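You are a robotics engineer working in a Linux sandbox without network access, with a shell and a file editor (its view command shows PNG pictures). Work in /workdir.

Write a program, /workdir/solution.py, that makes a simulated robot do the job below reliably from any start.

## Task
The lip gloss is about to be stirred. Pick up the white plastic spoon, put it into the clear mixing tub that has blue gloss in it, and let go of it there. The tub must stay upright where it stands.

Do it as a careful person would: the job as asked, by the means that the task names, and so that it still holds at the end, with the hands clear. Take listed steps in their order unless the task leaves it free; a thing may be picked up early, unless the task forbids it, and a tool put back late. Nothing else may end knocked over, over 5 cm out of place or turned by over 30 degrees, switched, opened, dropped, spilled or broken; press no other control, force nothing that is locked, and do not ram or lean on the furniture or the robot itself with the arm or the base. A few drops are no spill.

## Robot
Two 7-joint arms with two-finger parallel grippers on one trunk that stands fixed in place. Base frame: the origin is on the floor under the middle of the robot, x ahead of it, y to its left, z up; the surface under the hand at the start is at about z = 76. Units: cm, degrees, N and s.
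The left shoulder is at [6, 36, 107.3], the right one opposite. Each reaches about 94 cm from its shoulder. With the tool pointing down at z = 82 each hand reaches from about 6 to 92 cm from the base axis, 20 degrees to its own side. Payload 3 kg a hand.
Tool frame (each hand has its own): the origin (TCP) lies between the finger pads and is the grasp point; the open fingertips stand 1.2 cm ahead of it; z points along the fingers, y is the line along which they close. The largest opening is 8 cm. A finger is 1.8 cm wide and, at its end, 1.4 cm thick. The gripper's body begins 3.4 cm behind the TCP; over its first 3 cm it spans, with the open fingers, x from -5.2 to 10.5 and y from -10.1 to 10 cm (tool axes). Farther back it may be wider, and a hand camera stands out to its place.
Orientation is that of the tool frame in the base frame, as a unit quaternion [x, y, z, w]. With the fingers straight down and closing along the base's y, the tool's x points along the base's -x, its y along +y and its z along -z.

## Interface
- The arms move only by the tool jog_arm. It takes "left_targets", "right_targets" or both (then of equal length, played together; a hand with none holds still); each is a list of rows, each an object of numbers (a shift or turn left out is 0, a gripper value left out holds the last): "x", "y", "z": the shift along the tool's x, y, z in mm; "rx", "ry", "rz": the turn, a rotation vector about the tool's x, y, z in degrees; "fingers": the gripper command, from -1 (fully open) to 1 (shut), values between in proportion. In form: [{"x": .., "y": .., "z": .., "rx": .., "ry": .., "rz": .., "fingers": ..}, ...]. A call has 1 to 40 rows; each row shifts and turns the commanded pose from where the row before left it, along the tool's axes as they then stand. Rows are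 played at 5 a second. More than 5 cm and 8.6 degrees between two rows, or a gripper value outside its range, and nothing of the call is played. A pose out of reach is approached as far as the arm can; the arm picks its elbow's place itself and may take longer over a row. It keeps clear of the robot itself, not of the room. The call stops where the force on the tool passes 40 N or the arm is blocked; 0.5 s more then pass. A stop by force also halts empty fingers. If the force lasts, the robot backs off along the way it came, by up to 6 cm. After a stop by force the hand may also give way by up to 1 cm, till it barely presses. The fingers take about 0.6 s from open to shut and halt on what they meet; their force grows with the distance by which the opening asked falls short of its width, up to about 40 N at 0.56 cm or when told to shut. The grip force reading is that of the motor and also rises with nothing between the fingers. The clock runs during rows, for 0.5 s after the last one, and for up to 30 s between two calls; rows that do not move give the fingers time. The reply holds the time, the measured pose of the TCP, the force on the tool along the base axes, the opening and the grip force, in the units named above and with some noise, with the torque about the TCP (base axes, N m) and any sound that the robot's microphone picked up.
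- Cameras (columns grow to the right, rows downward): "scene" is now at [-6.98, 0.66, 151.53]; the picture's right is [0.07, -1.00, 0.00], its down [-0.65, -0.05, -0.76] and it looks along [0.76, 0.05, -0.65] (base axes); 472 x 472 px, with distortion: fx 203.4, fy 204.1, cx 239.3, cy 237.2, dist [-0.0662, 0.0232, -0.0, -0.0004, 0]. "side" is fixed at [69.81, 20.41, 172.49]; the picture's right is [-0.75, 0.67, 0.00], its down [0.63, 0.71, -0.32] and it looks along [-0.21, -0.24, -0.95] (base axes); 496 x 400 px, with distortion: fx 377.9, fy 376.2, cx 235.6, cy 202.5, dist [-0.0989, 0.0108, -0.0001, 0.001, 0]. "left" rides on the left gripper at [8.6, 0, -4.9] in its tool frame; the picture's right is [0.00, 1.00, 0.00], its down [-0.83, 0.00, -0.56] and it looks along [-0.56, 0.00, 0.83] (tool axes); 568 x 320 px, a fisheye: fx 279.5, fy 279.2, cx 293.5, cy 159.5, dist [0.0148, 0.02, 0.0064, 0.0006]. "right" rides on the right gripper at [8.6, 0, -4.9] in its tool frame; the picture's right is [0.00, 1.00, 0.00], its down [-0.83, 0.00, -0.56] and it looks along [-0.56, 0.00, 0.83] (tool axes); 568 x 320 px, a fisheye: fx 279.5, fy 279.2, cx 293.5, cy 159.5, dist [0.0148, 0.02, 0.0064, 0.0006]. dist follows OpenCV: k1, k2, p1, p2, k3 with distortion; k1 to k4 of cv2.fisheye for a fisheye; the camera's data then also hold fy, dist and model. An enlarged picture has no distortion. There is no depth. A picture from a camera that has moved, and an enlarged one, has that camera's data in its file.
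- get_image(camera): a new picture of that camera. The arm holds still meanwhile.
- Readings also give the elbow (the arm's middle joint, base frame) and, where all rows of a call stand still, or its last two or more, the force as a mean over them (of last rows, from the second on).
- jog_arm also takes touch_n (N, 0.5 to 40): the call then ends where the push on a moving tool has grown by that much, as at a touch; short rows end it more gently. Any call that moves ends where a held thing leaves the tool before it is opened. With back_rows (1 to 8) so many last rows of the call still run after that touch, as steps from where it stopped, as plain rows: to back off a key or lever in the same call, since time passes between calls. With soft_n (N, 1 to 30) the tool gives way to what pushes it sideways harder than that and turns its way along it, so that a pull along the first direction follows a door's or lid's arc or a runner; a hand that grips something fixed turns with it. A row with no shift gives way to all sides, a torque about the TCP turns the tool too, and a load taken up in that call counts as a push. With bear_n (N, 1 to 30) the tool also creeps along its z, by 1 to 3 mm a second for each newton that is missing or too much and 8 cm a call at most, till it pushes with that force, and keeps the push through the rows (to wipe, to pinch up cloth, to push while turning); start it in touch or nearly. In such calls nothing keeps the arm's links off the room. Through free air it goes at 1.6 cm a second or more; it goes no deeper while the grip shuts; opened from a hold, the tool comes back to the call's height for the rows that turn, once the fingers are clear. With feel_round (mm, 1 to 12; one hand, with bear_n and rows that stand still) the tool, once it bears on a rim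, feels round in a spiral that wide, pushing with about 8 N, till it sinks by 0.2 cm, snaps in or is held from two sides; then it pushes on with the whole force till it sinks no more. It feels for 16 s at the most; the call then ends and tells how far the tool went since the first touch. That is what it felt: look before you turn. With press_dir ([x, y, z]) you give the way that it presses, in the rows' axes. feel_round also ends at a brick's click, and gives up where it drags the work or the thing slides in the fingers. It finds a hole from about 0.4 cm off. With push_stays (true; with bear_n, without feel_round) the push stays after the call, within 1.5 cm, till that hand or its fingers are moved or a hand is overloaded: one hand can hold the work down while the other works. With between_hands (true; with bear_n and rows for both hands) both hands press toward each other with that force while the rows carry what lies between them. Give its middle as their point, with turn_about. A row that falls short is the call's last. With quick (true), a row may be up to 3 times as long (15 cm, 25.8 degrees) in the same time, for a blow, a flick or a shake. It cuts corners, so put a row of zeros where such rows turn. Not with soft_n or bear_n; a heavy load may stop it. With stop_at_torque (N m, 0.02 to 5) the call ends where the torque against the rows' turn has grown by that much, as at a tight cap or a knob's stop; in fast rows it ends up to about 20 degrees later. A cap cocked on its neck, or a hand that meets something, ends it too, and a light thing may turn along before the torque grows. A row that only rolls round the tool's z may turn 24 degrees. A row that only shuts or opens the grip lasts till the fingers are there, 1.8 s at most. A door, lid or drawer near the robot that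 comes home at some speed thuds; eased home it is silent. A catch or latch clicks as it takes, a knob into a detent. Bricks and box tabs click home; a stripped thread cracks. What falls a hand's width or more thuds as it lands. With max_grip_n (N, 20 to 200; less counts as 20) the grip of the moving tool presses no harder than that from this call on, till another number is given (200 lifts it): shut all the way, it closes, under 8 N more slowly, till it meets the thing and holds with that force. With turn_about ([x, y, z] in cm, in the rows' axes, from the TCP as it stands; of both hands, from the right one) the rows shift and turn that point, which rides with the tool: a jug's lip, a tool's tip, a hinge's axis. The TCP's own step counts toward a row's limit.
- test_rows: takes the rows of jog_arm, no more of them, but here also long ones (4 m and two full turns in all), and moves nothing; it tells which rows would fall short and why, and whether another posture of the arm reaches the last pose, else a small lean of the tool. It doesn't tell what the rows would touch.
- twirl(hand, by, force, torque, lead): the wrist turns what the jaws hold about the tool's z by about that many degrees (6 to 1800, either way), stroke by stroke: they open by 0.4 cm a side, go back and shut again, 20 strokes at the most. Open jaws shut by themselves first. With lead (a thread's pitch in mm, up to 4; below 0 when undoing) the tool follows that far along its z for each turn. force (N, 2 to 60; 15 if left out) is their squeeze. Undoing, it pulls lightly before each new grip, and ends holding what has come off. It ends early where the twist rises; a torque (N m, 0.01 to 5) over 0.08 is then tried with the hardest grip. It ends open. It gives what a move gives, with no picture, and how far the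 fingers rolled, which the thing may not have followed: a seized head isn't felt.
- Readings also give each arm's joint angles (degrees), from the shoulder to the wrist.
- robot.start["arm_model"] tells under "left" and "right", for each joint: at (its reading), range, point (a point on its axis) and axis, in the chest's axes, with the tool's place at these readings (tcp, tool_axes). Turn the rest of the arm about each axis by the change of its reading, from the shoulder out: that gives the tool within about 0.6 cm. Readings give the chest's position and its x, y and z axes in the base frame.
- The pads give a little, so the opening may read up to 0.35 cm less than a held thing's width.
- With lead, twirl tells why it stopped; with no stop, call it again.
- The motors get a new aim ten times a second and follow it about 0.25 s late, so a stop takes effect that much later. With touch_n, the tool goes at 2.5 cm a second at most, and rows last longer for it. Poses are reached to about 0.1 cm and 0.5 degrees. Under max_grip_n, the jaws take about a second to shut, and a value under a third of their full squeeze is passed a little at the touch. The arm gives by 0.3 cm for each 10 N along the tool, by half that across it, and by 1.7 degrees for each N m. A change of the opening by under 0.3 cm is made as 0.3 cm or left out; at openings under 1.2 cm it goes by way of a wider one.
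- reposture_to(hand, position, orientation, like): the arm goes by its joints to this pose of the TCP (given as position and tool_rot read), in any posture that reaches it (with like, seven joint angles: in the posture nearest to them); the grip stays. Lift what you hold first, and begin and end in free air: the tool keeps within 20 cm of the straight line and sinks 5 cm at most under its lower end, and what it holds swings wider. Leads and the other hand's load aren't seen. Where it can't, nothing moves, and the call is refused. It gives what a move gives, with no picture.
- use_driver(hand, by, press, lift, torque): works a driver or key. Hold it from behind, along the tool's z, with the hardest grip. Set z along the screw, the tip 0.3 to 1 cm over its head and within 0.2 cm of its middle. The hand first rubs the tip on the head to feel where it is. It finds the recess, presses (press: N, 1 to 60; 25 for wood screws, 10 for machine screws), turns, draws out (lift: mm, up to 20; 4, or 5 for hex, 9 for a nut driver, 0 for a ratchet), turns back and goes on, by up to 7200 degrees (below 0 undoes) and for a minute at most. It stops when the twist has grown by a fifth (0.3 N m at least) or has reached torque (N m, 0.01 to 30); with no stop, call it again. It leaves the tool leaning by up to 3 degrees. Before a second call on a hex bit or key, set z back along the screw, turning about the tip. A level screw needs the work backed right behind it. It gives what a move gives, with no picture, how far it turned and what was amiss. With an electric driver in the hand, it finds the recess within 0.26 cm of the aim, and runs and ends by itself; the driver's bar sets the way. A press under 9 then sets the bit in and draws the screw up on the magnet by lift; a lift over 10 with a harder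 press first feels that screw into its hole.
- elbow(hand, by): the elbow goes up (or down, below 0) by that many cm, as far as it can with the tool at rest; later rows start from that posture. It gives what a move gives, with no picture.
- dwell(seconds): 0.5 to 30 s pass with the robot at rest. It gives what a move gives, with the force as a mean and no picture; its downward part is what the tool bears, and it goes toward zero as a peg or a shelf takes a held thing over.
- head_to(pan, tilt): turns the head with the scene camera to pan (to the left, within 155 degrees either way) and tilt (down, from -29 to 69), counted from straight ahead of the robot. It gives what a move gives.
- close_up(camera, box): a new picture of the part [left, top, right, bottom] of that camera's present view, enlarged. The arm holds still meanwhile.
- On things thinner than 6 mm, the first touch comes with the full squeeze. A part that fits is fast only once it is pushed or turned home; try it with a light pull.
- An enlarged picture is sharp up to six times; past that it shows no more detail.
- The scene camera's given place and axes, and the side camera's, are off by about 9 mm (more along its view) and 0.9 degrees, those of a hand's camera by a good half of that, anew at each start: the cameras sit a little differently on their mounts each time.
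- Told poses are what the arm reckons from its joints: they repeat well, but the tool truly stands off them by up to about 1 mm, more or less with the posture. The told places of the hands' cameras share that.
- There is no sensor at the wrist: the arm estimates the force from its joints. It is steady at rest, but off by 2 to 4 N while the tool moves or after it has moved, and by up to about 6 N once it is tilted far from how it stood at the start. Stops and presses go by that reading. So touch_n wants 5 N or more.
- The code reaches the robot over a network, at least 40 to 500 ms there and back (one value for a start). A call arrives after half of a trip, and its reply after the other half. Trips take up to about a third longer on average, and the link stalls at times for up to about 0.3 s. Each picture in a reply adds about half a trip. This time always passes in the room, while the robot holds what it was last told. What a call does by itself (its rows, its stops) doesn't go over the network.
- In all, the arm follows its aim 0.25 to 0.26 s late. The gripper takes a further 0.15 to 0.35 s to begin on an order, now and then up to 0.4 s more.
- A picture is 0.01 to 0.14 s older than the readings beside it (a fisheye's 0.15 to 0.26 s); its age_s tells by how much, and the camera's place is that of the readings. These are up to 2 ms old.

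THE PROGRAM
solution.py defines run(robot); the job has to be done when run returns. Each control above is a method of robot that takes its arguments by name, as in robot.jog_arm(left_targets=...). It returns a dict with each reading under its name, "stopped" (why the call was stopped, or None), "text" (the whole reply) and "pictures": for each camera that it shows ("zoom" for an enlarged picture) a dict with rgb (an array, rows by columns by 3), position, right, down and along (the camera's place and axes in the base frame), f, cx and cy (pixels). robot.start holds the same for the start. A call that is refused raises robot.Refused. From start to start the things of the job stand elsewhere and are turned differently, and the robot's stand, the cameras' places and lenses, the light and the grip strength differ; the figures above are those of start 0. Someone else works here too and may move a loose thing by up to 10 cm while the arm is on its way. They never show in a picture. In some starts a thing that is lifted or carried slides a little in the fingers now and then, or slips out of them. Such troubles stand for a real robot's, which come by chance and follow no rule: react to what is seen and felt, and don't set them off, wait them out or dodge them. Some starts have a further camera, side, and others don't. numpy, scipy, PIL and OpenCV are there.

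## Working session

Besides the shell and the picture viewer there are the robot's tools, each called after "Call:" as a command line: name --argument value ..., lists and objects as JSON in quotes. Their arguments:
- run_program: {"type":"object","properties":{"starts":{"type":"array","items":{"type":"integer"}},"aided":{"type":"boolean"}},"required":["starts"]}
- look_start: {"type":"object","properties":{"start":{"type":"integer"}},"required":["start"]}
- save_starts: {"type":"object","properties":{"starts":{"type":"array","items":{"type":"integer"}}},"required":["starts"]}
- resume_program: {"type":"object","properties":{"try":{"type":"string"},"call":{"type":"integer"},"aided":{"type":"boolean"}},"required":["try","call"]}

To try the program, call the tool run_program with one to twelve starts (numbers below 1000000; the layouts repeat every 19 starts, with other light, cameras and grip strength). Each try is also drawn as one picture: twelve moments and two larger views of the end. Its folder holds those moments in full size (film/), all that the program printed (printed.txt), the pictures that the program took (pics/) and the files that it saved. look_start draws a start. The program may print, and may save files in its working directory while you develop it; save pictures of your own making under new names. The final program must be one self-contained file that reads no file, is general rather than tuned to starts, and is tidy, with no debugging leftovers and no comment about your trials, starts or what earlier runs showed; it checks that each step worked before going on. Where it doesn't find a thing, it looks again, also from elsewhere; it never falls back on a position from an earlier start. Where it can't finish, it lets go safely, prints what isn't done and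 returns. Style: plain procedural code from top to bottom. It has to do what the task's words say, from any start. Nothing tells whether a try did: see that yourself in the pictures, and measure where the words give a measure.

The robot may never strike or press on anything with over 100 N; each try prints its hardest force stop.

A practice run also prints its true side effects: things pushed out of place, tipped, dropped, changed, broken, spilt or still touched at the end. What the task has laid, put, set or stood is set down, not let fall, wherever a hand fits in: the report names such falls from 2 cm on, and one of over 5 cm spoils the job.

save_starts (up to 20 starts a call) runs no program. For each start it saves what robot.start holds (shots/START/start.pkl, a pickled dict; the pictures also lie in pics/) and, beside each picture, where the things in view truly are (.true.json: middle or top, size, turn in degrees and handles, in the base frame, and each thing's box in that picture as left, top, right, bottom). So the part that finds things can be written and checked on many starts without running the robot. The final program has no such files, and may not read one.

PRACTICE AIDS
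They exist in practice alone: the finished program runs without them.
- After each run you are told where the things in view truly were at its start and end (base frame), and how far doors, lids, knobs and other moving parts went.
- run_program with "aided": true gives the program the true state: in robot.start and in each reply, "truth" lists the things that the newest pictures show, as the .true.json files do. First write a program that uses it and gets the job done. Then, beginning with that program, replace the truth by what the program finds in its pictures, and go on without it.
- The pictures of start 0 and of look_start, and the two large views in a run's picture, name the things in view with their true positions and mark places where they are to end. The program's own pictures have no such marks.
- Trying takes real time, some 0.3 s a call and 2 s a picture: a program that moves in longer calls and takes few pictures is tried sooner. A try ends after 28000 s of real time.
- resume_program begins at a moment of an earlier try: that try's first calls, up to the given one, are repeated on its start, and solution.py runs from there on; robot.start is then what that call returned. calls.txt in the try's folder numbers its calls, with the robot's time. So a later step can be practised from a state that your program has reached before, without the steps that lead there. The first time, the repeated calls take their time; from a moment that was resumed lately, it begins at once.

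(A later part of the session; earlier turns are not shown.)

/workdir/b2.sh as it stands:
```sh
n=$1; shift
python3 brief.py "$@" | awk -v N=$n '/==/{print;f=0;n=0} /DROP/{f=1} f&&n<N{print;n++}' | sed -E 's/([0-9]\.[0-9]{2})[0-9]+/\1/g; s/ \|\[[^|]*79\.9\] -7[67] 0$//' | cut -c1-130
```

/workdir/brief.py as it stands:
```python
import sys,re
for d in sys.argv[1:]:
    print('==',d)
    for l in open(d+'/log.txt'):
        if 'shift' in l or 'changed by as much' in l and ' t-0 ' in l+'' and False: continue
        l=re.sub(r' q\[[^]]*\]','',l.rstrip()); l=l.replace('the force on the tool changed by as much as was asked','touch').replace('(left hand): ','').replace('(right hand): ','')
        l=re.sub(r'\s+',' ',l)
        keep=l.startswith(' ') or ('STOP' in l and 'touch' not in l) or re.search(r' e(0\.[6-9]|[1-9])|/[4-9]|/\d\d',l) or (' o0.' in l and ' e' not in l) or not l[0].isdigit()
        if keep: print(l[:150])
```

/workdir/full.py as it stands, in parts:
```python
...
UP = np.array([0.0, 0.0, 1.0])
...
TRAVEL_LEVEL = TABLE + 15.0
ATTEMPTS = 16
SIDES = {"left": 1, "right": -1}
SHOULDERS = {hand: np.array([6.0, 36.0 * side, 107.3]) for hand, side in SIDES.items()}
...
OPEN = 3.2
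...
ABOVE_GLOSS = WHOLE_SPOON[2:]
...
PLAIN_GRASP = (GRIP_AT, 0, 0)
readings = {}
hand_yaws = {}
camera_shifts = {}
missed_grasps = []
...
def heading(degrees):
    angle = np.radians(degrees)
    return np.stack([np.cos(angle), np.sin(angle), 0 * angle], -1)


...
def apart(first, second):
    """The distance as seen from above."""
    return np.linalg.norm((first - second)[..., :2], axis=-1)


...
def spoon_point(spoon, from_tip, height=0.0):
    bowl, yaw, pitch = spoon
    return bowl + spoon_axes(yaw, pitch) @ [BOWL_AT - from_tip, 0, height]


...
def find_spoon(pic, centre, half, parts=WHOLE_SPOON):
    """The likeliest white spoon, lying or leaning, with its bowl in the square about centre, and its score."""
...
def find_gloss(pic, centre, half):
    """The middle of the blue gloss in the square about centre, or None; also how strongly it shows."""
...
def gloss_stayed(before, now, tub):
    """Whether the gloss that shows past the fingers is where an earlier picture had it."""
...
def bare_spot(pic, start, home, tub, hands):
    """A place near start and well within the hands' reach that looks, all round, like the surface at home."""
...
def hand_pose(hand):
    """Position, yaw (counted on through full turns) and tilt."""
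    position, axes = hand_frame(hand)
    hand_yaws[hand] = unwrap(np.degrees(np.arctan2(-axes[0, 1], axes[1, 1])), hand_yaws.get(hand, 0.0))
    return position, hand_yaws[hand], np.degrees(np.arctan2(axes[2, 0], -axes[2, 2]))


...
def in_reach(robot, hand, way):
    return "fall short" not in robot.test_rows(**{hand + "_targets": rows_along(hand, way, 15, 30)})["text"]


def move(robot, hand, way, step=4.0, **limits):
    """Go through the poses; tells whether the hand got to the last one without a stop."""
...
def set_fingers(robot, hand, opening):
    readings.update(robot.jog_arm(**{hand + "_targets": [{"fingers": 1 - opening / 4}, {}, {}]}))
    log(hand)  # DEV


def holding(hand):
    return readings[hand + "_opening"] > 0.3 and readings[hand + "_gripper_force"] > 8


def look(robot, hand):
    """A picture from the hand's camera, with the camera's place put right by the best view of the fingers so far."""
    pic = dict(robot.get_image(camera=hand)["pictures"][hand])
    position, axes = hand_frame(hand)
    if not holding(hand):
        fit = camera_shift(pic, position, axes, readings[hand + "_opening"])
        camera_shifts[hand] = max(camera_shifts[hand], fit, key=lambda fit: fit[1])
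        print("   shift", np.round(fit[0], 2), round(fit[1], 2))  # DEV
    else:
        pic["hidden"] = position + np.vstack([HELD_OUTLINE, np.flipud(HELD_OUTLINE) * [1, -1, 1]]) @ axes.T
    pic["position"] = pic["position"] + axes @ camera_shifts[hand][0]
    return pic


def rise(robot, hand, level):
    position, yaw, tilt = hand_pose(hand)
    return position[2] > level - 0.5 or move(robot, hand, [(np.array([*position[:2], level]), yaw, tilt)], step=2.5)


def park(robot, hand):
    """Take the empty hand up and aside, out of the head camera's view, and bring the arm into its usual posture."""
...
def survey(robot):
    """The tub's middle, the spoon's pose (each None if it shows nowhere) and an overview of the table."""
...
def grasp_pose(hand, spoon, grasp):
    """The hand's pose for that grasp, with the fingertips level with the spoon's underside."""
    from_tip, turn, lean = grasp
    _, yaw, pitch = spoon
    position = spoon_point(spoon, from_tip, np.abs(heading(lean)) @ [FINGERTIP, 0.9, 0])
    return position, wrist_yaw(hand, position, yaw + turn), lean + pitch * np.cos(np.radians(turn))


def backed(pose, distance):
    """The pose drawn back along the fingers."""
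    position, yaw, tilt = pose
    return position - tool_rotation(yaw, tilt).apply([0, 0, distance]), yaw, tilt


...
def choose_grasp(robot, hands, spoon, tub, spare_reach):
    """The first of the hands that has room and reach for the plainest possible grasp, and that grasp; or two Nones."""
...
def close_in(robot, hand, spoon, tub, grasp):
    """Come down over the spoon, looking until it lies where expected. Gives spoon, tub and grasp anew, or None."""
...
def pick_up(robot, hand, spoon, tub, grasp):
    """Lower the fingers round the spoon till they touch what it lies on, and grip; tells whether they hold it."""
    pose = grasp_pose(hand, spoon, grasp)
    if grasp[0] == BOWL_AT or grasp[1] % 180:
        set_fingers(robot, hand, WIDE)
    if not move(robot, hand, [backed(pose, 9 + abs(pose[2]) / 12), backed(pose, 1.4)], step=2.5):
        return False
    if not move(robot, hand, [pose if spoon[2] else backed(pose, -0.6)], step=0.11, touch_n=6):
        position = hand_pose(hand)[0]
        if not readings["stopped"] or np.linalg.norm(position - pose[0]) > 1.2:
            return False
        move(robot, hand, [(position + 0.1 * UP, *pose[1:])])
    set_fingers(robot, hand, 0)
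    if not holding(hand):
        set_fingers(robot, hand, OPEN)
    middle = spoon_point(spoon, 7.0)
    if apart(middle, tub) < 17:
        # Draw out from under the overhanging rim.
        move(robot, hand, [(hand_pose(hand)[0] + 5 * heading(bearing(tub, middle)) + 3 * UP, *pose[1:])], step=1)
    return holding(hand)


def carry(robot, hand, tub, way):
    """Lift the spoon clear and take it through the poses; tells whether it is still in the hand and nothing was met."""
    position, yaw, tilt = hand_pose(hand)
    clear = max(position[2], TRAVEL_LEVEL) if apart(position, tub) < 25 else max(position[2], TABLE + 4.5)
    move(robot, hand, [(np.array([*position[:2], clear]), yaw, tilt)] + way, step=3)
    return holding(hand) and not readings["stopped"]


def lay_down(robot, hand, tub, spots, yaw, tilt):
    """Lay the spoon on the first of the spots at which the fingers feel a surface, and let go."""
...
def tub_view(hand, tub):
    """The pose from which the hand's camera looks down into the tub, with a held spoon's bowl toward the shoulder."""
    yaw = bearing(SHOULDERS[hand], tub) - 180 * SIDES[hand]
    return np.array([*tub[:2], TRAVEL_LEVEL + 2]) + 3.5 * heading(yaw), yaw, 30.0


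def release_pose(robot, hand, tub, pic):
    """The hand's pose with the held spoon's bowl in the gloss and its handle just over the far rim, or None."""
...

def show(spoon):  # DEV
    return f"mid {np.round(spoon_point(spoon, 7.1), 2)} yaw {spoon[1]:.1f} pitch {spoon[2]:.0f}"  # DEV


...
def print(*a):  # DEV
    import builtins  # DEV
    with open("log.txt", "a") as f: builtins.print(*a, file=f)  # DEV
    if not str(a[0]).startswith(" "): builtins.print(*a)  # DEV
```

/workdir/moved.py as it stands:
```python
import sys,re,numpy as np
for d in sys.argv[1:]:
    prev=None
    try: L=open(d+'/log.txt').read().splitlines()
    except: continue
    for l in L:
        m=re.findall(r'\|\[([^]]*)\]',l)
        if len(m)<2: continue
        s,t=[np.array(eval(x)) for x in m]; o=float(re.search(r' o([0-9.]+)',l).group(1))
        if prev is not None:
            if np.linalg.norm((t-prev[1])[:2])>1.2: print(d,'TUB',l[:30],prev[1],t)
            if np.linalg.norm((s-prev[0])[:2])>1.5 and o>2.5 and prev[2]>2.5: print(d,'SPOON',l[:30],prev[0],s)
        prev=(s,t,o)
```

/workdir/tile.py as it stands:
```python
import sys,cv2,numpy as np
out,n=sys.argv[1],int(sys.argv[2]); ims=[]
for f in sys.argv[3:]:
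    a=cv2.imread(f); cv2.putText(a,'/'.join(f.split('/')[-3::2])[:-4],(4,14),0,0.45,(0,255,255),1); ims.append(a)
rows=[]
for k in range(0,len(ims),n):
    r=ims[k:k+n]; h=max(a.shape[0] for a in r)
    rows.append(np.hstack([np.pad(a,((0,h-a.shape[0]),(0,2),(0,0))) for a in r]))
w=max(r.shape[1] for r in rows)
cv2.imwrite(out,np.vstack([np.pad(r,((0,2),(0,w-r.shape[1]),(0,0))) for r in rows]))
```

```bash
cd /workdir; python3 moved.py runs/014*; python3 brief.py runs/014_start{1005,1006,1007} | grep -v -e "in tub" -e survey -e stayed -e "^ gloss" | sed -E 's/([0-9]\.[0-9]{2})[0-9]+/\1/g; s/ \|\[[^|]*79\.9\] -7[67] 0$//' | awk '/hover/{h=$0;next} /grasp/{g=h" "$0;next} {if(g)print g; g=""; print}' | cut -c1-125
```

```text
== runs/014_start1005
 hover mid [53.52 7.62 76.22] yaw 264.4 pitch 0 0.85  grasp (9.0, 0, 0) gloss None
32.6 l [53.8 9.4 77.4] y-96 t0 o0.73 g41 |[53.6, 7.6, 76.3] -95 4
35.7 l [54.5 24.3 88.6] y-168 t0 o0.0 g28 e20.7/36 F1 STOP row 13 the held thing left the tool |[55.8, 23.7, 76.2] -164 8
45.7 l [ 38. 42. 112.] y0 t-0 o0.0 g28 |[55.8, 23.7, 76.2] -164 9
 hover mid [55.74 23.68 76.25] yaw 195.3 pitch 0 0.9  grasp (9.0, 180, 0) gloss None
70.8 l [57.7 24.1 77.4] y16 t0 o0.7 g41 |[55.8, 23.7, 76.3] -164 9
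 spot [54. 10. 76.]
80.7 l [54. 10.1 77.4] y0 t0 o0.73 g41 e0.9/0 F1 STOP row 15 touch |[52.1, 10.1, 76.2] 180 6
 hover mid [52.18 10.07 76.32] yaw 179.0 pitch 0 0.71  grasp (9.0, 0, 0) gloss None
117.1 l [54.1 9.9 77.4] y-181 t-0 o0.73 g41 |[52.1, 10.0, 76.3] 179 5
118.6 l [54.2 12.5 81.9] y-182 t0 o0.0 g29 e26.6/31 F1 STOP row 4 the held thing left the tool |[53.1, 10.0, 76.2] 179 4
 hover mid [53.18 9.95 76.3 ] yaw 178.9 pitch 0 0.75  grasp (9.0, 0, 0) gloss None
155.9 l [55.1 9.9 77.4] y-181 t0 o0.73 g41 |[53.1, 9.9, 76.3] 179 3
 held [0.33 0.12 4.24] 0.95
 held [0.13 0.06 2.99] 0.82
Done: the spoon is in the tub.
== runs/014_start1006
 hover mid [ 51.52 -39.62 76.19] yaw 206.0 pitch 0 0.79  grasp (9.0, 0, 0) gloss None
35.1 r [ 53.2 -38.8 77.3] y206 t-0 o0.75 g27 |[51.5, -39.6, 76.3] -154 4
 spot [ 53. -14. 76.]
49.5 r [ 53. -14. 77.3] y-0 t-0 o0.75 g27 e0.8/0 F1 STOP row 16 touch |[54.9, -14.0, 76.2] 0 5
 hover mid [ 54.76 -14.08 76.13] yaw -0.4 pitch 0 0.95  grasp (9.0, 0, 0) gloss [79.53 4.32 77.4 ]
82.1 l [ 52.9 -14.1 77.4] y-0 t0 o0.75 g27 |[54.9, -14.1, 76.3] 0 4
88.1 l [56.7 6.9 88.4] y-155 t0 o0.0 g21 e20.2/57 F-0 STOP row 4 the held thing left the tool |[56.5, 5.9, 76.2] -146 4
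101.7 l [ 38. 42. 112.] y0 t0 o0.0 g21 |[56.5, 5.9, 76.2] -146 4
 hover mid [56.5 5.92 76.02] yaw 213.3 pitch 0 0.83  grasp (9.0, 0, 0) gloss None
124.6 l [58.1 7.1 77.2] y-147 t0 o3.2 g0 e0.6/0 F-0 STOP row 16 touch |[56.5, 5.9, 76.2] -146 4
127.4 l [58.1 7.1 77.3] y-147 t0 o0.77 g28 |[56.4, 6.0, 76.3] -147 4
 held [0.08 0.06 2.32] 0.88
 held [-0.03 0.07 0.08] 0.79
Done: the spoon is in the tub.
== runs/014_start1007
 hover mid [ 50.63 -24.65 75.99] yaw 46.0 pitch 0 0.91  grasp (9.0, 0, 0) gloss None
29.3 l [ 49.4 -26.1 77.2] y46 t-0 o3.23 g0 e0.6/0 F1 STOP row 18 touch |[50.7, -24.6, 76.2] 46 4
32.0 l [ 49.3 -26.1 77.4] y46 t0 o0.72 g38 |[50.7, -24.7, 76.3] 46 6
38.8 l [52.6 14.1 88.7] y-137 t0 o0.0 g27 e22.8/63 F1 STOP row 7 the held thing left the tool |[53.0, 13.4, 76.2] -127 9
51.1 l [ 38.1 42. 112. ] y-0 t0 o0.0 g27 |[53.0, 13.4, 76.2] -127 9
 hover mid [53. 13.51 76. ] yaw 233.2 pitch 0 0.86  grasp (9.0, 0, 0) gloss None
73.4 l [54.2 15. 77.2] y-127 t-0 o3.19 g0 e0.6/0 F2 STOP row 17 touch |[53.0, 13.4, 76.2] -127 9
76.2 l [54.2 15. 77.4] y-127 t0 o0.72 g37 |[53.0, 13.4, 76.3] -127 6
 held [0.02 0.06 1. ] 0.71
 held [0.08 0.02 1.89] 0.77
Done: the spoon is in the tub.
```

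```bash
cd /workdir; cat > exp_stop.py <<'E'


class _Stop(Exception):
    pass


_put_in, _run = put_in, run


def put_in(robot, hand, tub):
    _put_in(robot, hand, tub)
    robot.dwell(seconds=2)
    raise _Stop


def run(robot):
    try:
        _run(robot)
    except _Stop:
        print("stopped", readings["stopped"])
E
cat full.py exp_stop.py > solution.py
```

```text
(no output)
```

Call:
run_program --starts '[1007]' --aided true

```text
start 1007: the program ran to its end; ended at 55 s after 32 calls; force stops 0; side effects: none; picture: runs/015_start1007/film.png
truly, at the start (base frame, cm): plastic spoon middle [50.7, -24.6, 76.2], turned 46.0 degrees; mixing tub middle [76.0, 20.0, 79.9], turned -76.0 degrees; pigment pouch middle [71.1, -23.1, 76.3], turned -86.0 degrees; pigment pouch middle [70.8, -33.8, 76.3], turned -93.0 degrees; red pouch zip middle [75.2, -22.8, 76.3], turned to -0.0 degrees (shut 0.0, open 70.0); purple pouch zip middle [75.0, -34.0, 76.3], turned to -0.0 degrees (shut 0.0, open 70.0); pigment pouch middle [73.9, 6.0, 76.8], turned -42.0 degrees; blue pouch zip middle [76.7, 9.1, 76.8], turned to -0.0 degrees (shut 0.0, open 70.0)
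truly, at the end (base frame, cm): plastic spoon middle [78.2, 19.6, 80.4], turned 167.0 degrees; mixing tub middle [75.9, 20.0, 79.9], turned -77.0 degrees; work towel middle [82.8, 15.0, 76.3], its own corners [[63.8, 45.1, 76.3], [63.8, -14.9, 76.3], [101.9, -15.0, 76.3], [101.8, 45.0, 76.3]], 100% lying open; blue pouch zip middle [76.7, 9.1, 76.8], turned to -0.0 degrees (shut 0.0, open 70.0); pigment pouch middle [73.9, 6.0, 76.8], turned -42.0 degrees; foil pouch middle [89.5, 4.3, 77.6], turned -12.0 degrees; steel teaspoon middle [104.5, 6.0, 76.7], turned -90.0 degrees; wand cap middle [108.7, 27.2, 81.5], turned 30.0 degrees; empty gloss tube middle [108.7, 27.2, 79.9], turned 30.0 degrees; lid middle [110.5, 17.0, 79.3], turned -90.0 degrees; mica jar middle [110.5, 17.0, 77.7], turned -90.0 degrees; wand cap middle [108.7, 32.6, 81.5], turned -10.0 degrees; empty gloss tube middle [108.7, 32.6, 79.9], turned -10.0 degrees; lid middle [110.5, 10.0, 79.3], turned -90.0 degrees; wand cap middle [111.4, 27.2, 81.5], turned -15.0 degrees; mica jar middle [110.5, 10.0, 77.7], turned -90.0 degrees
truly, parts that move: red pouch zip turns from 0 (shut) to 70 (open) degrees: -0 at the start, -0 to -0 on the way, -0 at the end; purple pouch zip turns from 0 (shut) to 70 (open) degrees: -0 at the start, -0 to -0 on the way, -0 at the end; blue pouch zip turns from 0 (shut) to 70 (open) degrees: -0 at the start, -0 to -0 on the way, -0 at the end; alcohol spray trigger turns from 0 (shut) to 20 (open) degrees: -0 at the start, -0 to -0 on the way, -0 at the end; kitchen scale tare button slides from 0 (shut) to 2 (open) mm: -0 at the start, -0 to -0 on the way, -0 at the end
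stopped None
```

```bash
cd /workdir; python3 - <<'E'
s=open('full.py').read()
def rep(a,b):
    global s
    assert s.count(a)==1,(a,s.count(a)); s=s.replace(a,b)
a=s.index("def put_in("); b=s.index("def show(")
s=s[:a]+'''def put_in(robot, hand, tub):
    """Lower the held spoon into the tub and let go. Gives the tub's middle as last seen, and whether it let go."""
    for _ in range(5):
        if not carry(robot, hand, tub, [tub_view(hand, tub)]):
            break
        view = look(robot, hand)
        gloss, _ = find_gloss(view, tub, 22)
        print("   gloss", gloss, _)  # DEV
        if gloss is None:
            break
        centred, tub = apart(gloss, tub) < 4.5, gloss
        if not centred:
            continue
        pose = release_pose(robot, hand, tub, view)
        if pose is None:
            break
        if not move(robot, hand, [(pose[0] + 8.5 * UP, *pose[1:])], step=2):
            continue
        pic = look(robot, hand)
        pose = release_pose(robot, hand, tub, pic)
        if pose is None or not gloss_stayed(view, pic, tub):
            continue
        move(robot, hand, [(pose[0] + 8 * UP, *pose[1:]), pose], step=0.5, touch_n=7)
        arrived = holding(hand) and np.linalg.norm(hand_pose(hand)[0] - pose[0]) < 1.2
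        if arrived and gloss_stayed(view, look(robot, hand), tub):
            set_fingers(robot, hand, 2.6)
            return tub, True
    return tub, False


def spoon_in_tub(robot, hand, tub):
    """Look into the tub with the empty hand. Gives the spoon's pose if it shows inside, else None."""
    rise(robot, hand, TRAVEL_LEVEL)
    if readings[hand + "_opening"] < 2:
        set_fingers(robot, hand, OPEN)
    for lift in (0, 5):
        position, yaw, tilt = tub_view(hand, tub)
        move(robot, hand, [(position + lift * UP, yaw, tilt)])
        pic = look(robot, hand)
        gloss, _ = find_gloss(pic, tub, 22)
        if gloss is not None:
            tub = gloss
            spoon, score = find_spoon(pic, tub - 0.5 * UP, 6, ABOVE_GLOSS)
            print("   in tub", gloss, show(spoon), round(score, 2))  # DEV
            if score > 0.68 and apart(spoon_point(spoon, 7.0), tub) < 4.5:
                return spoon
    return None


def take_again(robot, hand, tub, spoon):
    """Grip the spoon that leans in the tub, if its bowl is down and its handle within reach; tells whether it is held."""
    pose = grasp_pose(hand, spoon, PLAIN_GRASP)
    if apart(spoon[0], tub) > 3.5 or not in_reach(robot, hand, [backed(pose, 12), pose]):
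        return False
    return pick_up(robot, hand, spoon, tub, PLAIN_GRASP)


def deliver(robot, hand, tub):
    """Carry the spoon to the tub and set it down in it. Gives the tub's middle and whether the spoon is seen inside."""
    position, yaw, _ = tub_view(hand, tub)
    carry(robot, hand, tub, [(position + 20 * heading(yaw) - 2 * UP, yaw, 0.0)])
    inside = None
    for tries_left in (3, 2, 1, 0):
        tub, let_go = put_in(robot, hand, tub)
        if holding(hand) or apart(hand_pose(hand)[0], tub) > 15:
            return tub, False
        inside = spoon_in_tub(robot, hand, tub)
        if inside is None or let_go:
            break
        print("The spoon slipped into the tub before it was set down.")
        if tries_left:
            take_again(robot, hand, tub, inside)
    return tub, inside is not None


def run(robot):
    readings.update(robot.start)
    hand_yaws.clear()
    missed_grasps.clear()
    camera_shifts.update({hand: (np.zeros(3), 0.5) for hand in SIDES})
    home, trouble = None, "the spoon could not be brought there"

    for _ in range(ATTEMPTS):
        for hand in SIDES:
            park(robot, hand)
        tub, spoon, overview = survey(robot)
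        if tub is None:
            trouble = "the tub with the blue gloss was not found"
            break
        hands = sorted(SIDES, key=lambda hand: apart(SHOULDERS[hand], tub))
        placer = hands[0]
        if spoon is None or apart(spoon_point(spoon, 7.0), tub) < 5:
            trouble = "the white spoon was not found" if spoon_in_tub(robot, placer, tub) is None else None
            break

        # The hand nearer to the tub takes the spoon if it can; otherwise the other one brings it within its reach.
        hand, grasp = choose_grasp(robot, hands, spoon, tub, 3)
        if hand is None:
            trouble = "neither hand can get at the spoon"
            break
        near_view = close_in(robot, hand, spoon, tub, grasp)
        if near_view is None:
            continue
        spoon, tub, grasp = near_view
        if not pick_up(robot, hand, spoon, tub, grasp):
            missed_grasps.append(grasp)
            continue
        missed_grasps.clear()
        home = spoon_point(spoon, 7.0) if home is None else home

        if hand == placer and grasp == PLAIN_GRASP and spoon[2] == 0:
            tub, inside = deliver(robot, hand, tub)
            if inside:
                trouble = None
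                break
        if holding(hand):
            spot = bare_spot(overview, hand_pose(hand)[0], home, tub, {hand, placer})
            print("   spot", spot)  # DEV
            lay_down(robot, hand, tub, [spot, home], 0.0, grasp[2])

    for hand in SIDES:
        park(robot, hand)
    print(f"Not done: the spoon is not in the tub; {trouble}." if trouble else "Done: the spoon is in the tub.")


'''+s[b:]
rep('''    """Lift the spoon clear and take it through the poses; tells whether it is still in the hand and nothing was met."""
''','''    """Lift the spoon clear and take it through the poses; tells whether it is still in the hand and nothing was met."""
    if not holding(hand):
        return False
''')
rep("    if apart(middle, tub) < 17:\n","    if 5 < apart(middle, tub) < 17:\n")
open('full.py','w').write(s)
E
sed -n '/^def carry/,/^def tub_view/p' full.py
```

```text
def carry(robot, hand, tub, way):
    """Lift the spoon clear and take it through the poses; tells whether it is still in the hand and nothing was met."""
    if not holding(hand):
        return False
    position, yaw, tilt = hand_pose(hand)
    clear = max(position[2], TRAVEL_LEVEL) if apart(position, tub) < 25 else max(position[2], TABLE + 4.5)
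    move(robot, hand, [(np.array([*position[:2], clear]), yaw, tilt)] + way, step=3)
    return holding(hand) and not readings["stopped"]


def lay_down(robot, hand, tub, spots, yaw, tilt):
    """Lay the spoon on the first of the spots at which the fingers feel a surface, and let go."""
    for spot in spots:
        turned = wrist_yaw(hand, spot, yaw)
        carry(robot, hand, tub, [(np.array([*spot[:2], max(hand_pose(hand)[0][2], TABLE + 8)]), turned, tilt)])
        if not holding(hand):
            break
        if move(robot, hand, [(np.array([*spot[:2], TABLE + 3.5]), turned, tilt)], step=1, touch_n=8):
            move(robot, hand, [(np.array([*spot[:2], TABLE + 0.5]), turned, tilt)], step=0.17, touch_n=6)
        if readings["stopped"]:
            position, turned, _ = hand_pose(hand)
            move(robot, hand, [(position + 0.2 * UP, turned, tilt)])
            break
    set_fingers(robot, hand, OPEN)


def tub_view(hand, tub):
```

```bash
cd /workdir; python3 - <<'E'
s=open('full.py').read()
def rep(a,b):
    global s
    assert s.count(a)==1,(a,s.count(a)); s=s.replace(a,b)
a=s.index("def take_again("); b=s.index("def run(")
s=s[:a]+'''def deliver(robot, hand, tub):
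    """Carry the spoon to the tub and set it down in it. Gives the tub's middle and whether the spoon is seen inside."""
    position, yaw, _ = tub_view(hand, tub)
    if not carry(robot, hand, tub, [(position + 20 * heading(yaw) - 2 * UP, yaw, 0.0)]):
        return tub, False
    for _ in range(4):
        tub, let_go = put_in(robot, hand, tub)
        spoon = None if holding(hand) else spoon_in_tub(robot, hand, tub)
        if spoon is None:
            break
        if let_go:
            return tub, True
        # It slipped in by itself: if it leans bowl down and within reach, take it again to set it down properly.
        pose = grasp_pose(hand, spoon, PLAIN_GRASP)
        if apart(spoon[0], tub) > 3.5 or not in_reach(robot, hand, [backed(pose, 12), pose]):
            print("The spoon slipped into the tub and is left as it fell.")
            return tub, True
        pick_up(robot, hand, spoon, tub, PLAIN_GRASP)
    return tub, False


'''+s[b:]
rep('''    pic = dict(robot.get_image(camera=hand)["pictures"][hand])
''','''    readings.update(robot.get_image(camera=hand))
    pic = dict(readings["pictures"][hand])
''')
open('full.py','w').write(s)
E
cat > exp_drop2.py <<'E'


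_put_in = put_in
_done = []


def put_in(robot, hand, tub):
    if _done:
        return _put_in(robot, hand, tub)
    _done.append(1)
    if not carry(robot, hand, tub, [tub_view(hand, tub)]):
        return tub, False
    view = look(robot, hand)
    tub, _ = find_gloss(view, tub, 22)
    pose = release_pose(robot, hand, tub, view)
    h = np.random.default_rng().uniform(3, 8.5)
    print("   DROP height", round(h, 2))
    move(robot, hand, [(pose[0] + 8.5 * UP, *pose[1:]), (pose[0] + h * UP, *pose[1:])], step=2)
    set_fingers(robot, hand, 2.0)
    robot.dwell(seconds=1)
    set_fingers(robot, hand, 0)
    return tub, False
E
cat full.py exp_drop2.py > solution.py; python3 -c "import solution"
```

```text
(no output)
```

Call:
run_program --starts '[10,12,22,25,15]' --aided true

```text
start 10: the program ran to its end; ended at 77 s after 52 calls; force stops 0; side effects: spoon was dropped, not set down; plastic spoon was let fall 8 cm into its place; picture: runs/016_start10/film.png
truly, at the start (base frame, cm): plastic spoon middle [63.6, -9.1, 76.2], turned -118.0 degrees; mixing tub middle [81.0, 10.0, 79.9], turned -76.0 degrees; kitchen scale tare button middle [72.4, 45.5, 77.9], slid to -0.0 (shut 0.0, open 0.2)
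truly, at the end (base frame, cm): plastic spoon middle [83.4, 8.8, 80.4], turned 161.0 degrees; mixing tub middle [81.0, 10.0, 79.9], turned -76.0 degrees
truly, parts that move: kitchen scale tare button slides from 0 (shut) to 2 (open) mm: -0 at the start, -0 to -0 on the way, -0 at the end; blue pouch zip turns from 0 (shut) to 70 (open) degrees: -0 at the start, -0 to -0 on the way, -0 at the end; red pouch zip turns from 0 (shut) to 70 (open) degrees: -0 at the start, -0 to -0 on the way, -0 at the end; purple pouch zip turns from 0 (shut) to 70 (open) degrees: -0 at the start, -0 to -0 on the way, -0 at the end
Done: the spoon is in the tub.

start 12: the program ran to its end; ended at 126 s after 72 calls; force stops 0; side effects: spoon was dropped, not set down; plastic spoon was let fall 5 cm into its place; picture: runs/016_start12/film.png
truly, at the start (base frame, cm): plastic spoon middle [52.2, -6.6, 76.2], turned 11.0 degrees; mixing tub middle [81.0, 15.0, 79.9], turned -76.0 degrees; kitchen scale tare button middle [72.4, 50.5, 77.9], slid to -0.0 (shut 0.0, open 0.2); pigment pouch middle [76.1, -28.1, 76.3], turned -86.0 degrees; blue pouch zip middle [81.7, 4.1, 76.8], turned to -0.0 degrees (shut 0.0, open 70.0); pigment pouch middle [78.9, 1.0, 76.8], turned -42.0 degrees
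truly, at the end (base frame, cm): plastic spoon middle [85.1, 14.2, 80.9], turned 163.0 degrees; mixing tub middle [81.0, 15.0, 79.9], turned -75.0 degrees
truly, parts that move: kitchen scale tare button slides from 0 (shut) to 2 (open) mm: -0 at the start, -0 to -0 on the way, -0 at the end; blue pouch zip turns from 0 (shut) to 70 (open) degrees: -0 at the start, -0 to -0 on the way, -0 at the end; red pouch zip turns from 0 (shut) to 70 (open) degrees: -0 at the start, -0 to -0 on the way, -0 at the end; purple pouch zip turns from 0 (shut) to 70 (open) degrees: -0 at the start, -0 to -0 on the way, -0 at the end
Not done: the spoon is not in the tub; neither hand can get at the spoon.

start 22: the program ran to its end; ended at 195 s after 127 calls; force stops 0; side effects: none; picture: runs/016_start22/film.png
truly, at the start (base frame, cm): plastic spoon middle [51.2, 4.1, 76.2], turned -71.0 degrees; mixing tub middle [81.0, 15.0, 79.9], turned -76.0 degrees; pigment pouch middle [76.1, -28.1, 76.3], turned -86.0 degrees; pigment pouch middle [78.9, 1.1, 76.8], turned -42.0 degrees
truly, at the end (base frame, cm): plastic spoon middle [84.2, 13.3, 80.4], turned 165.0 degrees; mixing tub middle [81.6, 14.0, 79.9], turned -73.0 degrees
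truly, parts that move: blue pouch zip turns from 0 (shut) to 70 (open) degrees: -0 at the start, -0 to -0 on the way, -0 at the end; kitchen scale tare button slides from 0 (shut) to 2 (open) mm: -0 at the start, -0 to -0 on the way, -0 at the end
Done: the spoon is in the tub.

start 25: the program ran to its end; ended at 130 s after 75 calls; force stops 0; side effects: none; picture: runs/016_start25/film.png
truly, at the start (base frame, cm): plastic spoon middle [57.9, 21.6, 76.2], turned 98.0 degrees; mixing tub middle [81.0, 25.0, 79.9], turned -76.0 degrees; pigment pouch middle [78.9, 11.0, 76.8], turned -42.0 degrees; pigment pouch middle [76.1, -18.1, 76.3], turned -86.0 degrees; red pouch zip middle [80.2, -17.8, 76.3], turned to -0.0 degrees (shut 0.0, open 70.0); blue pouch zip middle [81.7, 14.1, 76.8], turned to -0.0 degrees (shut 0.0, open 70.0)
truly, at the end (base frame, cm): plastic spoon middle [82.8, 24.9, 80.2], turned 172.0 degrees; mixing tub middle [81.0, 25.0, 79.9], turned -76.0 degrees; alcohol spray trigger middle [71.9, -63.5, 94.0], turned to -0.0 degrees (shut 0.0, open 20.0)
truly, parts that move: red pouch zip turns from 0 (shut) to 70 (open) degrees: -0 at the start, -0 to -0 on the way, -0 at the end; blue pouch zip turns from 0 (shut) to 70 (open) degrees: -0 at the start, -0 to -0 on the way, -0 at the end; alcohol spray trigger turns from 0 (shut) to 20 (open) degrees: -0 at the start, -0 to -0 on the way, -0 at the end; kitchen scale tare button slides from 0 (shut) to 2 (open) mm: -0 at the start, -0 to -0 on the way, -0 at the end
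Done: the spoon is in the tub.

start 15: the program ran to its end; ended at 264 s after 129 calls; force stops 0; side effects: plastic spoon was let fall 4 cm into its place; picture: runs/016_start15/film.png
truly, at the start (base frame, cm): plastic spoon middle [65.1, -28.7, 76.2], turned -90.0 degrees; mixing tub middle [81.0, 10.0, 79.9], turned -76.0 degrees
truly, at the end (base frame, cm): plastic spoon middle [83.5, 9.1, 80.4], turned 161.0 degrees; mixing tub middle [81.0, 9.9, 79.9], turned -75.0 degrees
truly, parts that move: red pouch zip turns from 0 (shut) to 70 (open) degrees: -0 at the start, -0 to -0 on the way, -0 at the end; purple pouch zip turns from 0 (shut) to 70 (open) degrees: -0 at the start, -0 to -0 on the way, -0 at the end; blue pouch zip turns from 0 (shut) to 70 (open) degrees: -0 at the start, -0 to -0 on the way, -0 at the end; filler lever turns from 0 (shut) to 50 (open) degrees: -0 at the start, -0 to -0 on the way, -0 at the end; kitchen scale tare button slides from 0 (shut) to 2 (open) mm: -0 at the start, -0 to -0 on the way, -0 at the end
Done: the spoon is in the tub.
```

```bash
cd /workdir; sh b2.sh 24 runs/016_start{10,12,22,25,15} | grep -v -e stayed | cut -c1-125; python3 tile.py v/a9.png 2 $(ls runs/016_start10/pics/*left.png | sed -n '5,6p') $(ls runs/016_start12/pics/*left.png | sed -n '5,6p')
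```

```text
== runs/016_start10
 DROP height 7.02
42.1 l [83.5 8.9 90.1] y-199 t32 o0.0 g28 |[82.7, 9.3, 80.2] 161 29
 in tub [80.73 9.76 77.4 ] mid [82.79 8.95 80.12] yaw 160.8 pitch 38 0.88
54.1 l [83.4 8.7 82.2] y-199 t38 o0.71 g38 |[82.6, 9.0, 80.2] 161 29
 gloss [80.77 9.83 77.4 ] 0.14
 held [-0.06 -0.01 -5.85] 0.93
 held [-0.05 -0.02 -3.74] 0.67
 in tub [80.79 9.74 77.4 ] mid [83.23 8.67 80.86] yaw 160.9 pitch 40 0.9
Done: the spoon is in the tub.
== runs/016_start12
 DROP height 5.38
52.2 l [84.2 14.1 88.6] y-196 t39 o0.0 g30 |[83.5, 14.3, 80.4] 164 31
 in tub [80.80 14.94 77.4 ] mid [83.66 14.2 80.62] yaw 163.7 pitch 41 0.84
66.1 l [84.2 13.9 82.8] y-196 t41 o0.0 g34 |[85.1, 14.2, 80.9] 163 36 |[81.0, 15.0, 79.9] -75 0
 in tub [80.78 14.91 77.4 ] mid [84.83 14.03 82.04] yaw 161.8 pitch 48 0.88
80.4 l [85.2 13.9 84.3] y-198 t48 o0.0 g34 |[85.1, 14.2, 80.9] 163 36 |[81.0, 15.0, 79.9] -75 0
 in tub [80.77 14.87 77.4 ] mid [84.83 14.01 82.08] yaw 162.3 pitch 50 0.87
94.5 l [85. 14. 84.3] y-198 t50 o0.0 g34 |[85.1, 14.2, 80.9] 163 36 |[81.0, 15.0, 79.9] -75 0
 in tub [80.81 14.88 77.4 ] mid [84.92 14.03 81.91] yaw 162.2 pitch 48 0.88
108.6 l [85.2 13.9 84.1] y-198 t48 o0.0 g34 |[85.1, 14.2, 80.9] 163 36 |[81.0, 15.0, 79.9] -75 0
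 survey mid [83.52 14.15 79.57] yaw 160.5 pitch 46 0.74 tub [78.25 14.97 77.4 ]
Not done: the spoon is not in the tub; neither hand can get at the spoon.
== runs/016_start22
 DROP height 5.05
145.4 l [84. 13.9 88.4] y-196 t46 o0.0 g32 |[84.6, 13.1, 80.9] 156 35
 in tub [80.82 14.72 77.4 ] mid [84.41 12.93 82.31] yaw 157.9 pitch 52 0.75
158.1 l [84.6 12.8 84.6] y-202 t52 o0.0 g33 |[84.6, 13.1, 80.9] 156 35
 in tub [80.79 14.72 77.4 ] mid [84.77 12.72 80.15] yaw 157.1 pitch 36 0.7
170.7 l [85.5 12.3 82.2] y-203 t36 o0.65 g43 |[85.3, 12.4, 80.8] 157 35 |[81.6, 14.0, 79.9] -73 0
 gloss [81.52 13.81 77.4 ] 0.15
 held [ 0.75 0.04 -2.23] 0.85
 held [0.81 0.05 2.13] 0.46
 in tub [81.40 13.76 77.4 ] mid [84.06 12.96 80.56] yaw 164.7 pitch 37 0.88
Done: the spoon is in the tub.
== runs/016_start25
 DROP height 5.8
89.6 l [83.8 24.7 88.8] y-189 t32 o0.0 g15 |[82.9, 24.8, 80.3] 171 29
 in tub [80.96 25.14 77.4 ] mid [83.38 24.84 79.55] yaw 170.9 pitch 36 0.81
103.0 l [84.2 24.7 81.6] y-189 t36 o0.78 g23 |[82.9, 25.0, 80.3] 171 29
 gloss [81.11 25.20 77.4 ] 0.17
 held [ 0.44 -0.06 8.99] 0.85
 held [ 0.76 -0.04 10.98] 0.63
 in tub [81.19 25.17 77.4 ] mid [82.91 24.99 81.76] yaw 172.4 pitch 44 0.77
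Done: the spoon is in the tub.
== runs/016_start15
 DROP height 5.24
107.2 l [84. 8.8 88.6] y-200 t42 o0.0 g24 |[83.7, 9.0, 80.5] 161 31
 in tub [80.85 9.91 77.4 ] mid [83.7 8.82 80.84] yaw 160.9 pitch 38 0.89
123.3 l [84.4 8.5 83. ] y-199 t39 o0.71 g33 |[83.6, 8.8, 80.5] 160 31
125.8 l [77.4 11.1 93. ] y-199 t30 o0.0 g25 e0.1/0 F-0 STOP row 7 the held thing left the tool |[64.8, 12.8, 76.5] 156 6 |[81
 in tub [81.13 9.88 77.4 ] mid [84.29 4.49 81.51] yaw 3.8 pitch 47 0.32
 in tub [81.07 9.96 77.4 ] mid [69.15 10.85 75.81] yaw 336.8 pitch 0 0.52
 survey mid [64.71 12.81 76.2 ] yaw 158.1 pitch 0 0.73 tub [80.76 9.95 77.4 ]
 hover mid [64.36 13. 77.33] yaw 156.4 pitch 0 0.88
 grasp (9.0, 180, 0) gloss [80.82 9.82 77.4 ]
 hover mid [64.44 13. 76.98] yaw 156.1 pitch 0 0.88
 grasp (9.0, 180, 0) gloss [80.88 9.57 77.4 ]
172.5 l [66.2 12.2 77.5] y-24 t-0 o0.75 g33 |[64.8, 12.7, 76.5] 156 5 |[81.0, 9.9, 79.9] -75 0
 spot [59. 47. 76.]
186.6 l [59. 46.9 77.3] y0 t-0 o0.71 g33 e0.8/0 F1 STOP row 16 touch |[57.7, 46.9, 76.3] -180 6 |[81.0, 9.9, 79.9] -75 0
 survey mid [57.24 46.07 76.2 ] yaw 179.1 pitch 0 0.85 tub [80.73 9.93 77.4 ]
 hover mid [57.71 46.7 76.31] yaw 178.7 pitch 0 0.78
 grasp (9.0, 0, 0) gloss None
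 hover mid [57.75 46.73 76.22] yaw 178.9 pitch 0 0.83
 grasp (9.0, 0, 0) gloss None
228.6 l [59.6 46.6 77.4] y-181 t0 o0.71 g33 |[57.7, 46.6, 76.3] 179 9 |[81.0, 9.9, 79.9] -75 0
 gloss [80.94 9.99 77.4 ] 0.16
 held [-0.17 -0. -5.96] 0.88
 held [-0.09 0.03 -0.95] 0.76
```

View /workdir/v/a9.png

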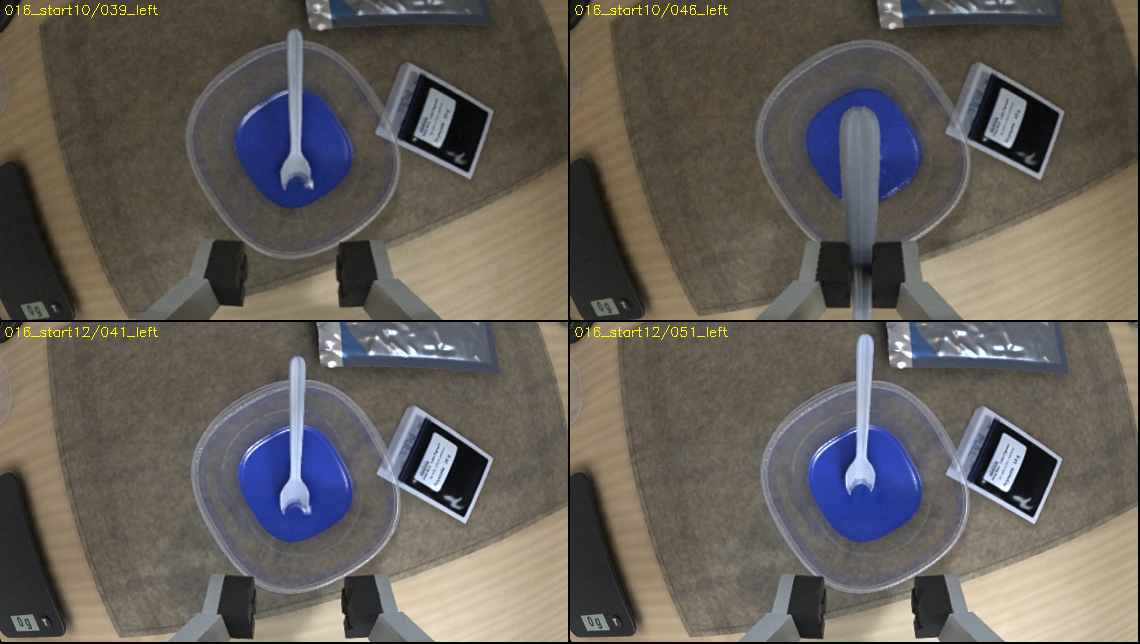

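```bash
cd /workdir; for s in 15 10 25; do echo == $s; grep -v shift runs/016_start$s/log.txt | tail -19 | head -14 | sed -E 's/ q\[[^]]*\]//; s/([0-9]\.[0-9]{2})[0-9]+/\1/g' | cut -c1-150; done; grep -c "left the tool" runs/016_start*/log.txt
```

```text
== 15
226.5 l [59.6 46.6 77.4] y-181 t0 o3.23 g0 e0.1/0 |[57.7, 46.7, 76.2] 178 9 |[81.0, 9.9, 79.9] -75 0
228.6 l [59.6 46.6 77.4] y-181 t0 o0.71 g33 |[57.7, 46.6, 76.3] 179 9 |[81.0, 9.9, 79.9] -75 0
232.4 l [58.6 17.7 91. ] y-199 t-0 o0.71 g33 e0.1/0 |[56.8, 18.3, 89.9] 161 10 |[81.0, 9.9, 79.9] -75 0
235.2 l [77.5 11.2 93. ] y-199 t30 o0.71 g33 e0.1/0 |[76.4, 11.5, 91.1] 161 27 |[81.0, 9.9, 79.9] -75 0
   gloss [80.94  9.99  77.4       ] 0.16
   held [-0.17 -0.   -5.96] 0.88
238.9 l [84.2  8.9 91.9] y-199 t45 o0.71 g32 e0.1/0 |[83.6, 9.0, 89.7] 161 42 |[81.0, 9.9, 79.9] -75 0
   held [-0.09  0.03 -0.95] 0.76
   stayed 0 9
245.3 l [84.2  8.9 83.4] y-199 t40 o0.71 g33 e0.1/0 |[83.4, 9.1, 81.4] 161 37 |[81.0, 9.9, 79.9] -75 0
   stayed 1 26
248.1 l [84.2  8.9 83.5] y-199 t40 o2.62 g0 |[83.5, 9.1, 80.4] 161 31 |[81.0, 9.9, 79.9] -75 0
250.2 l [84.2  9.  91. ] y-199 t40 o2.62 g0 e0.1/0 |[83.5, 9.1, 80.4] 161 31 |[81.0, 9.9, 79.9] -75 0
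251.8 l [77.6 11.1 93. ] y-199 t30 o2.62 g0 e0.1/0 |[83.5, 9.1, 80.4] 161 31 |[81.0, 9.9, 79.9] -75 0
== 10
49.1 l [82.7  9.  83.3] y-199 t38 o3.19 g0 e0.0/0 |[82.7, 9.3, 80.2] 161 29 |[81.0, 10.0, 79.9] -76 0
52.5 l [83.4  8.7 82.2] y-199 t38 o3.19 g0 e0.1/0 |[82.7, 9.3, 80.2] 161 29 |[81.0, 10.0, 79.9] -76 0
54.1 l [83.4  8.7 82.2] y-199 t38 o0.71 g38 |[82.6, 9.0, 80.2] 161 29 |[81.0, 10.0, 79.9] -76 0
56.1 l [77.4 11.  93. ] y-199 t30 o0.71 g38 e0.0/0 |[76.3, 11.5, 91.1] 161 21 |[81.0, 10.0, 79.9] -76 0
   gloss [80.77  9.83 77.4       ] 0.14
   held [-0.06 -0.01 -5.85] 0.93
58.2 l [83.9  8.7 91.8] y-199 t45 o0.74 g38 e0.0/0 |[83.3, 9.0, 89.7] 161 36 |[81.0, 10.0, 79.9] -76 0
   held [-0.05 -0.02 -3.74] 0.67
   stayed 2 2
63.0 l [84.   8.6 83.3] y-199 t43 o0.74 g38 e0.1/0 |[83.3, 8.9, 81.2] 161 34 |[81.0, 10.0, 79.9] -76 0
   stayed 4 9
64.7 l [84.   8.6 83.3] y-199 t43 o2.64 g0 |[83.4, 8.8, 80.4] 161 31 |[81.0, 10.0, 79.9] -76 0
66.3 l [84.   8.7 91. ] y-199 t43 o2.64 g0 e0.1/0 |[83.4, 8.8, 80.4] 161 31 |[81.0, 10.0, 79.9] -76 0
67.5 l [77.5 11.  93. ] y-199 t30 o2.64 g0 e0.1/0 |[83.4, 8.8, 80.4] 161 31 |[81.0, 10.0, 79.9] -76 0
== 25
97.4 l [83.4 24.9 82.7] y-189 t36 o3.2 g0 e0.1/0 |[82.9, 24.8, 80.3] 171 29 |[81.0, 25.0, 79.9] -76 0
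101.0 l [84.3 24.7 81.6] y-189 t36 o3.2 g0 e0.1/0 |[82.9, 24.8, 80.3] 171 29 |[81.0, 25.0, 79.9] -76 0
103.0 l [84.2 24.7 81.6] y-189 t36 o0.78 g23 |[82.9, 25.0, 80.3] 171 29 |[81.0, 25.0, 79.9] -76 0
105.4 l [77.5 25.7 93. ] y-188 t30 o0.78 g23 e0.1/0 |[76.1, 25.9, 91.9] 172 23 |[81.0, 25.0, 79.9] -76 0
   gloss [81.11 25.20 77.4       ] 0.17
   held [ 0.44 -0.06  8.99] 0.85
108.2 l [84.2 24.7 91.7] y-188 t30 o0.78 g23 e0.1/0 |[82.9, 24.9, 90.6] 172 23 |[81.0, 25.0, 79.9] -76 0
   held [ 0.76 -0.04 10.98] 0.63
   stayed 7 273
114.0 l [84.1 24.8 83.1] y-188 t28 o0.78 g23 e0.1/0 |[82.7, 25.0, 82.0] 172 21 |[81.0, 25.0, 79.9] -76 0
   stayed 25 134
116.0 l [84.1 24.8 83.1] y-188 t28 o2.57 g0 |[82.8, 24.9, 80.2] 172 29 |[81.0, 25.0, 79.9] -76 0
117.7 l [84.1 24.7 91. ] y-188 t28 o2.57 g0 e0.1/0 |[82.8, 24.9, 80.2] 172 29 |[81.0, 25.0, 79.9] -76 0
119.3 l [77.6 25.7 93. ] y-188 t30 o2.57 g0 e0.1/0 |[82.8, 24.9, 80.2] 172 29 |[81.0, 25.0, 79.9] -76 0
runs/016_start10/log.txt:0
runs/016_start12/log.txt:0
runs/016_start15/log.txt:2
runs/016_start22/log.txt:2
runs/016_start25/log.txt:1
```

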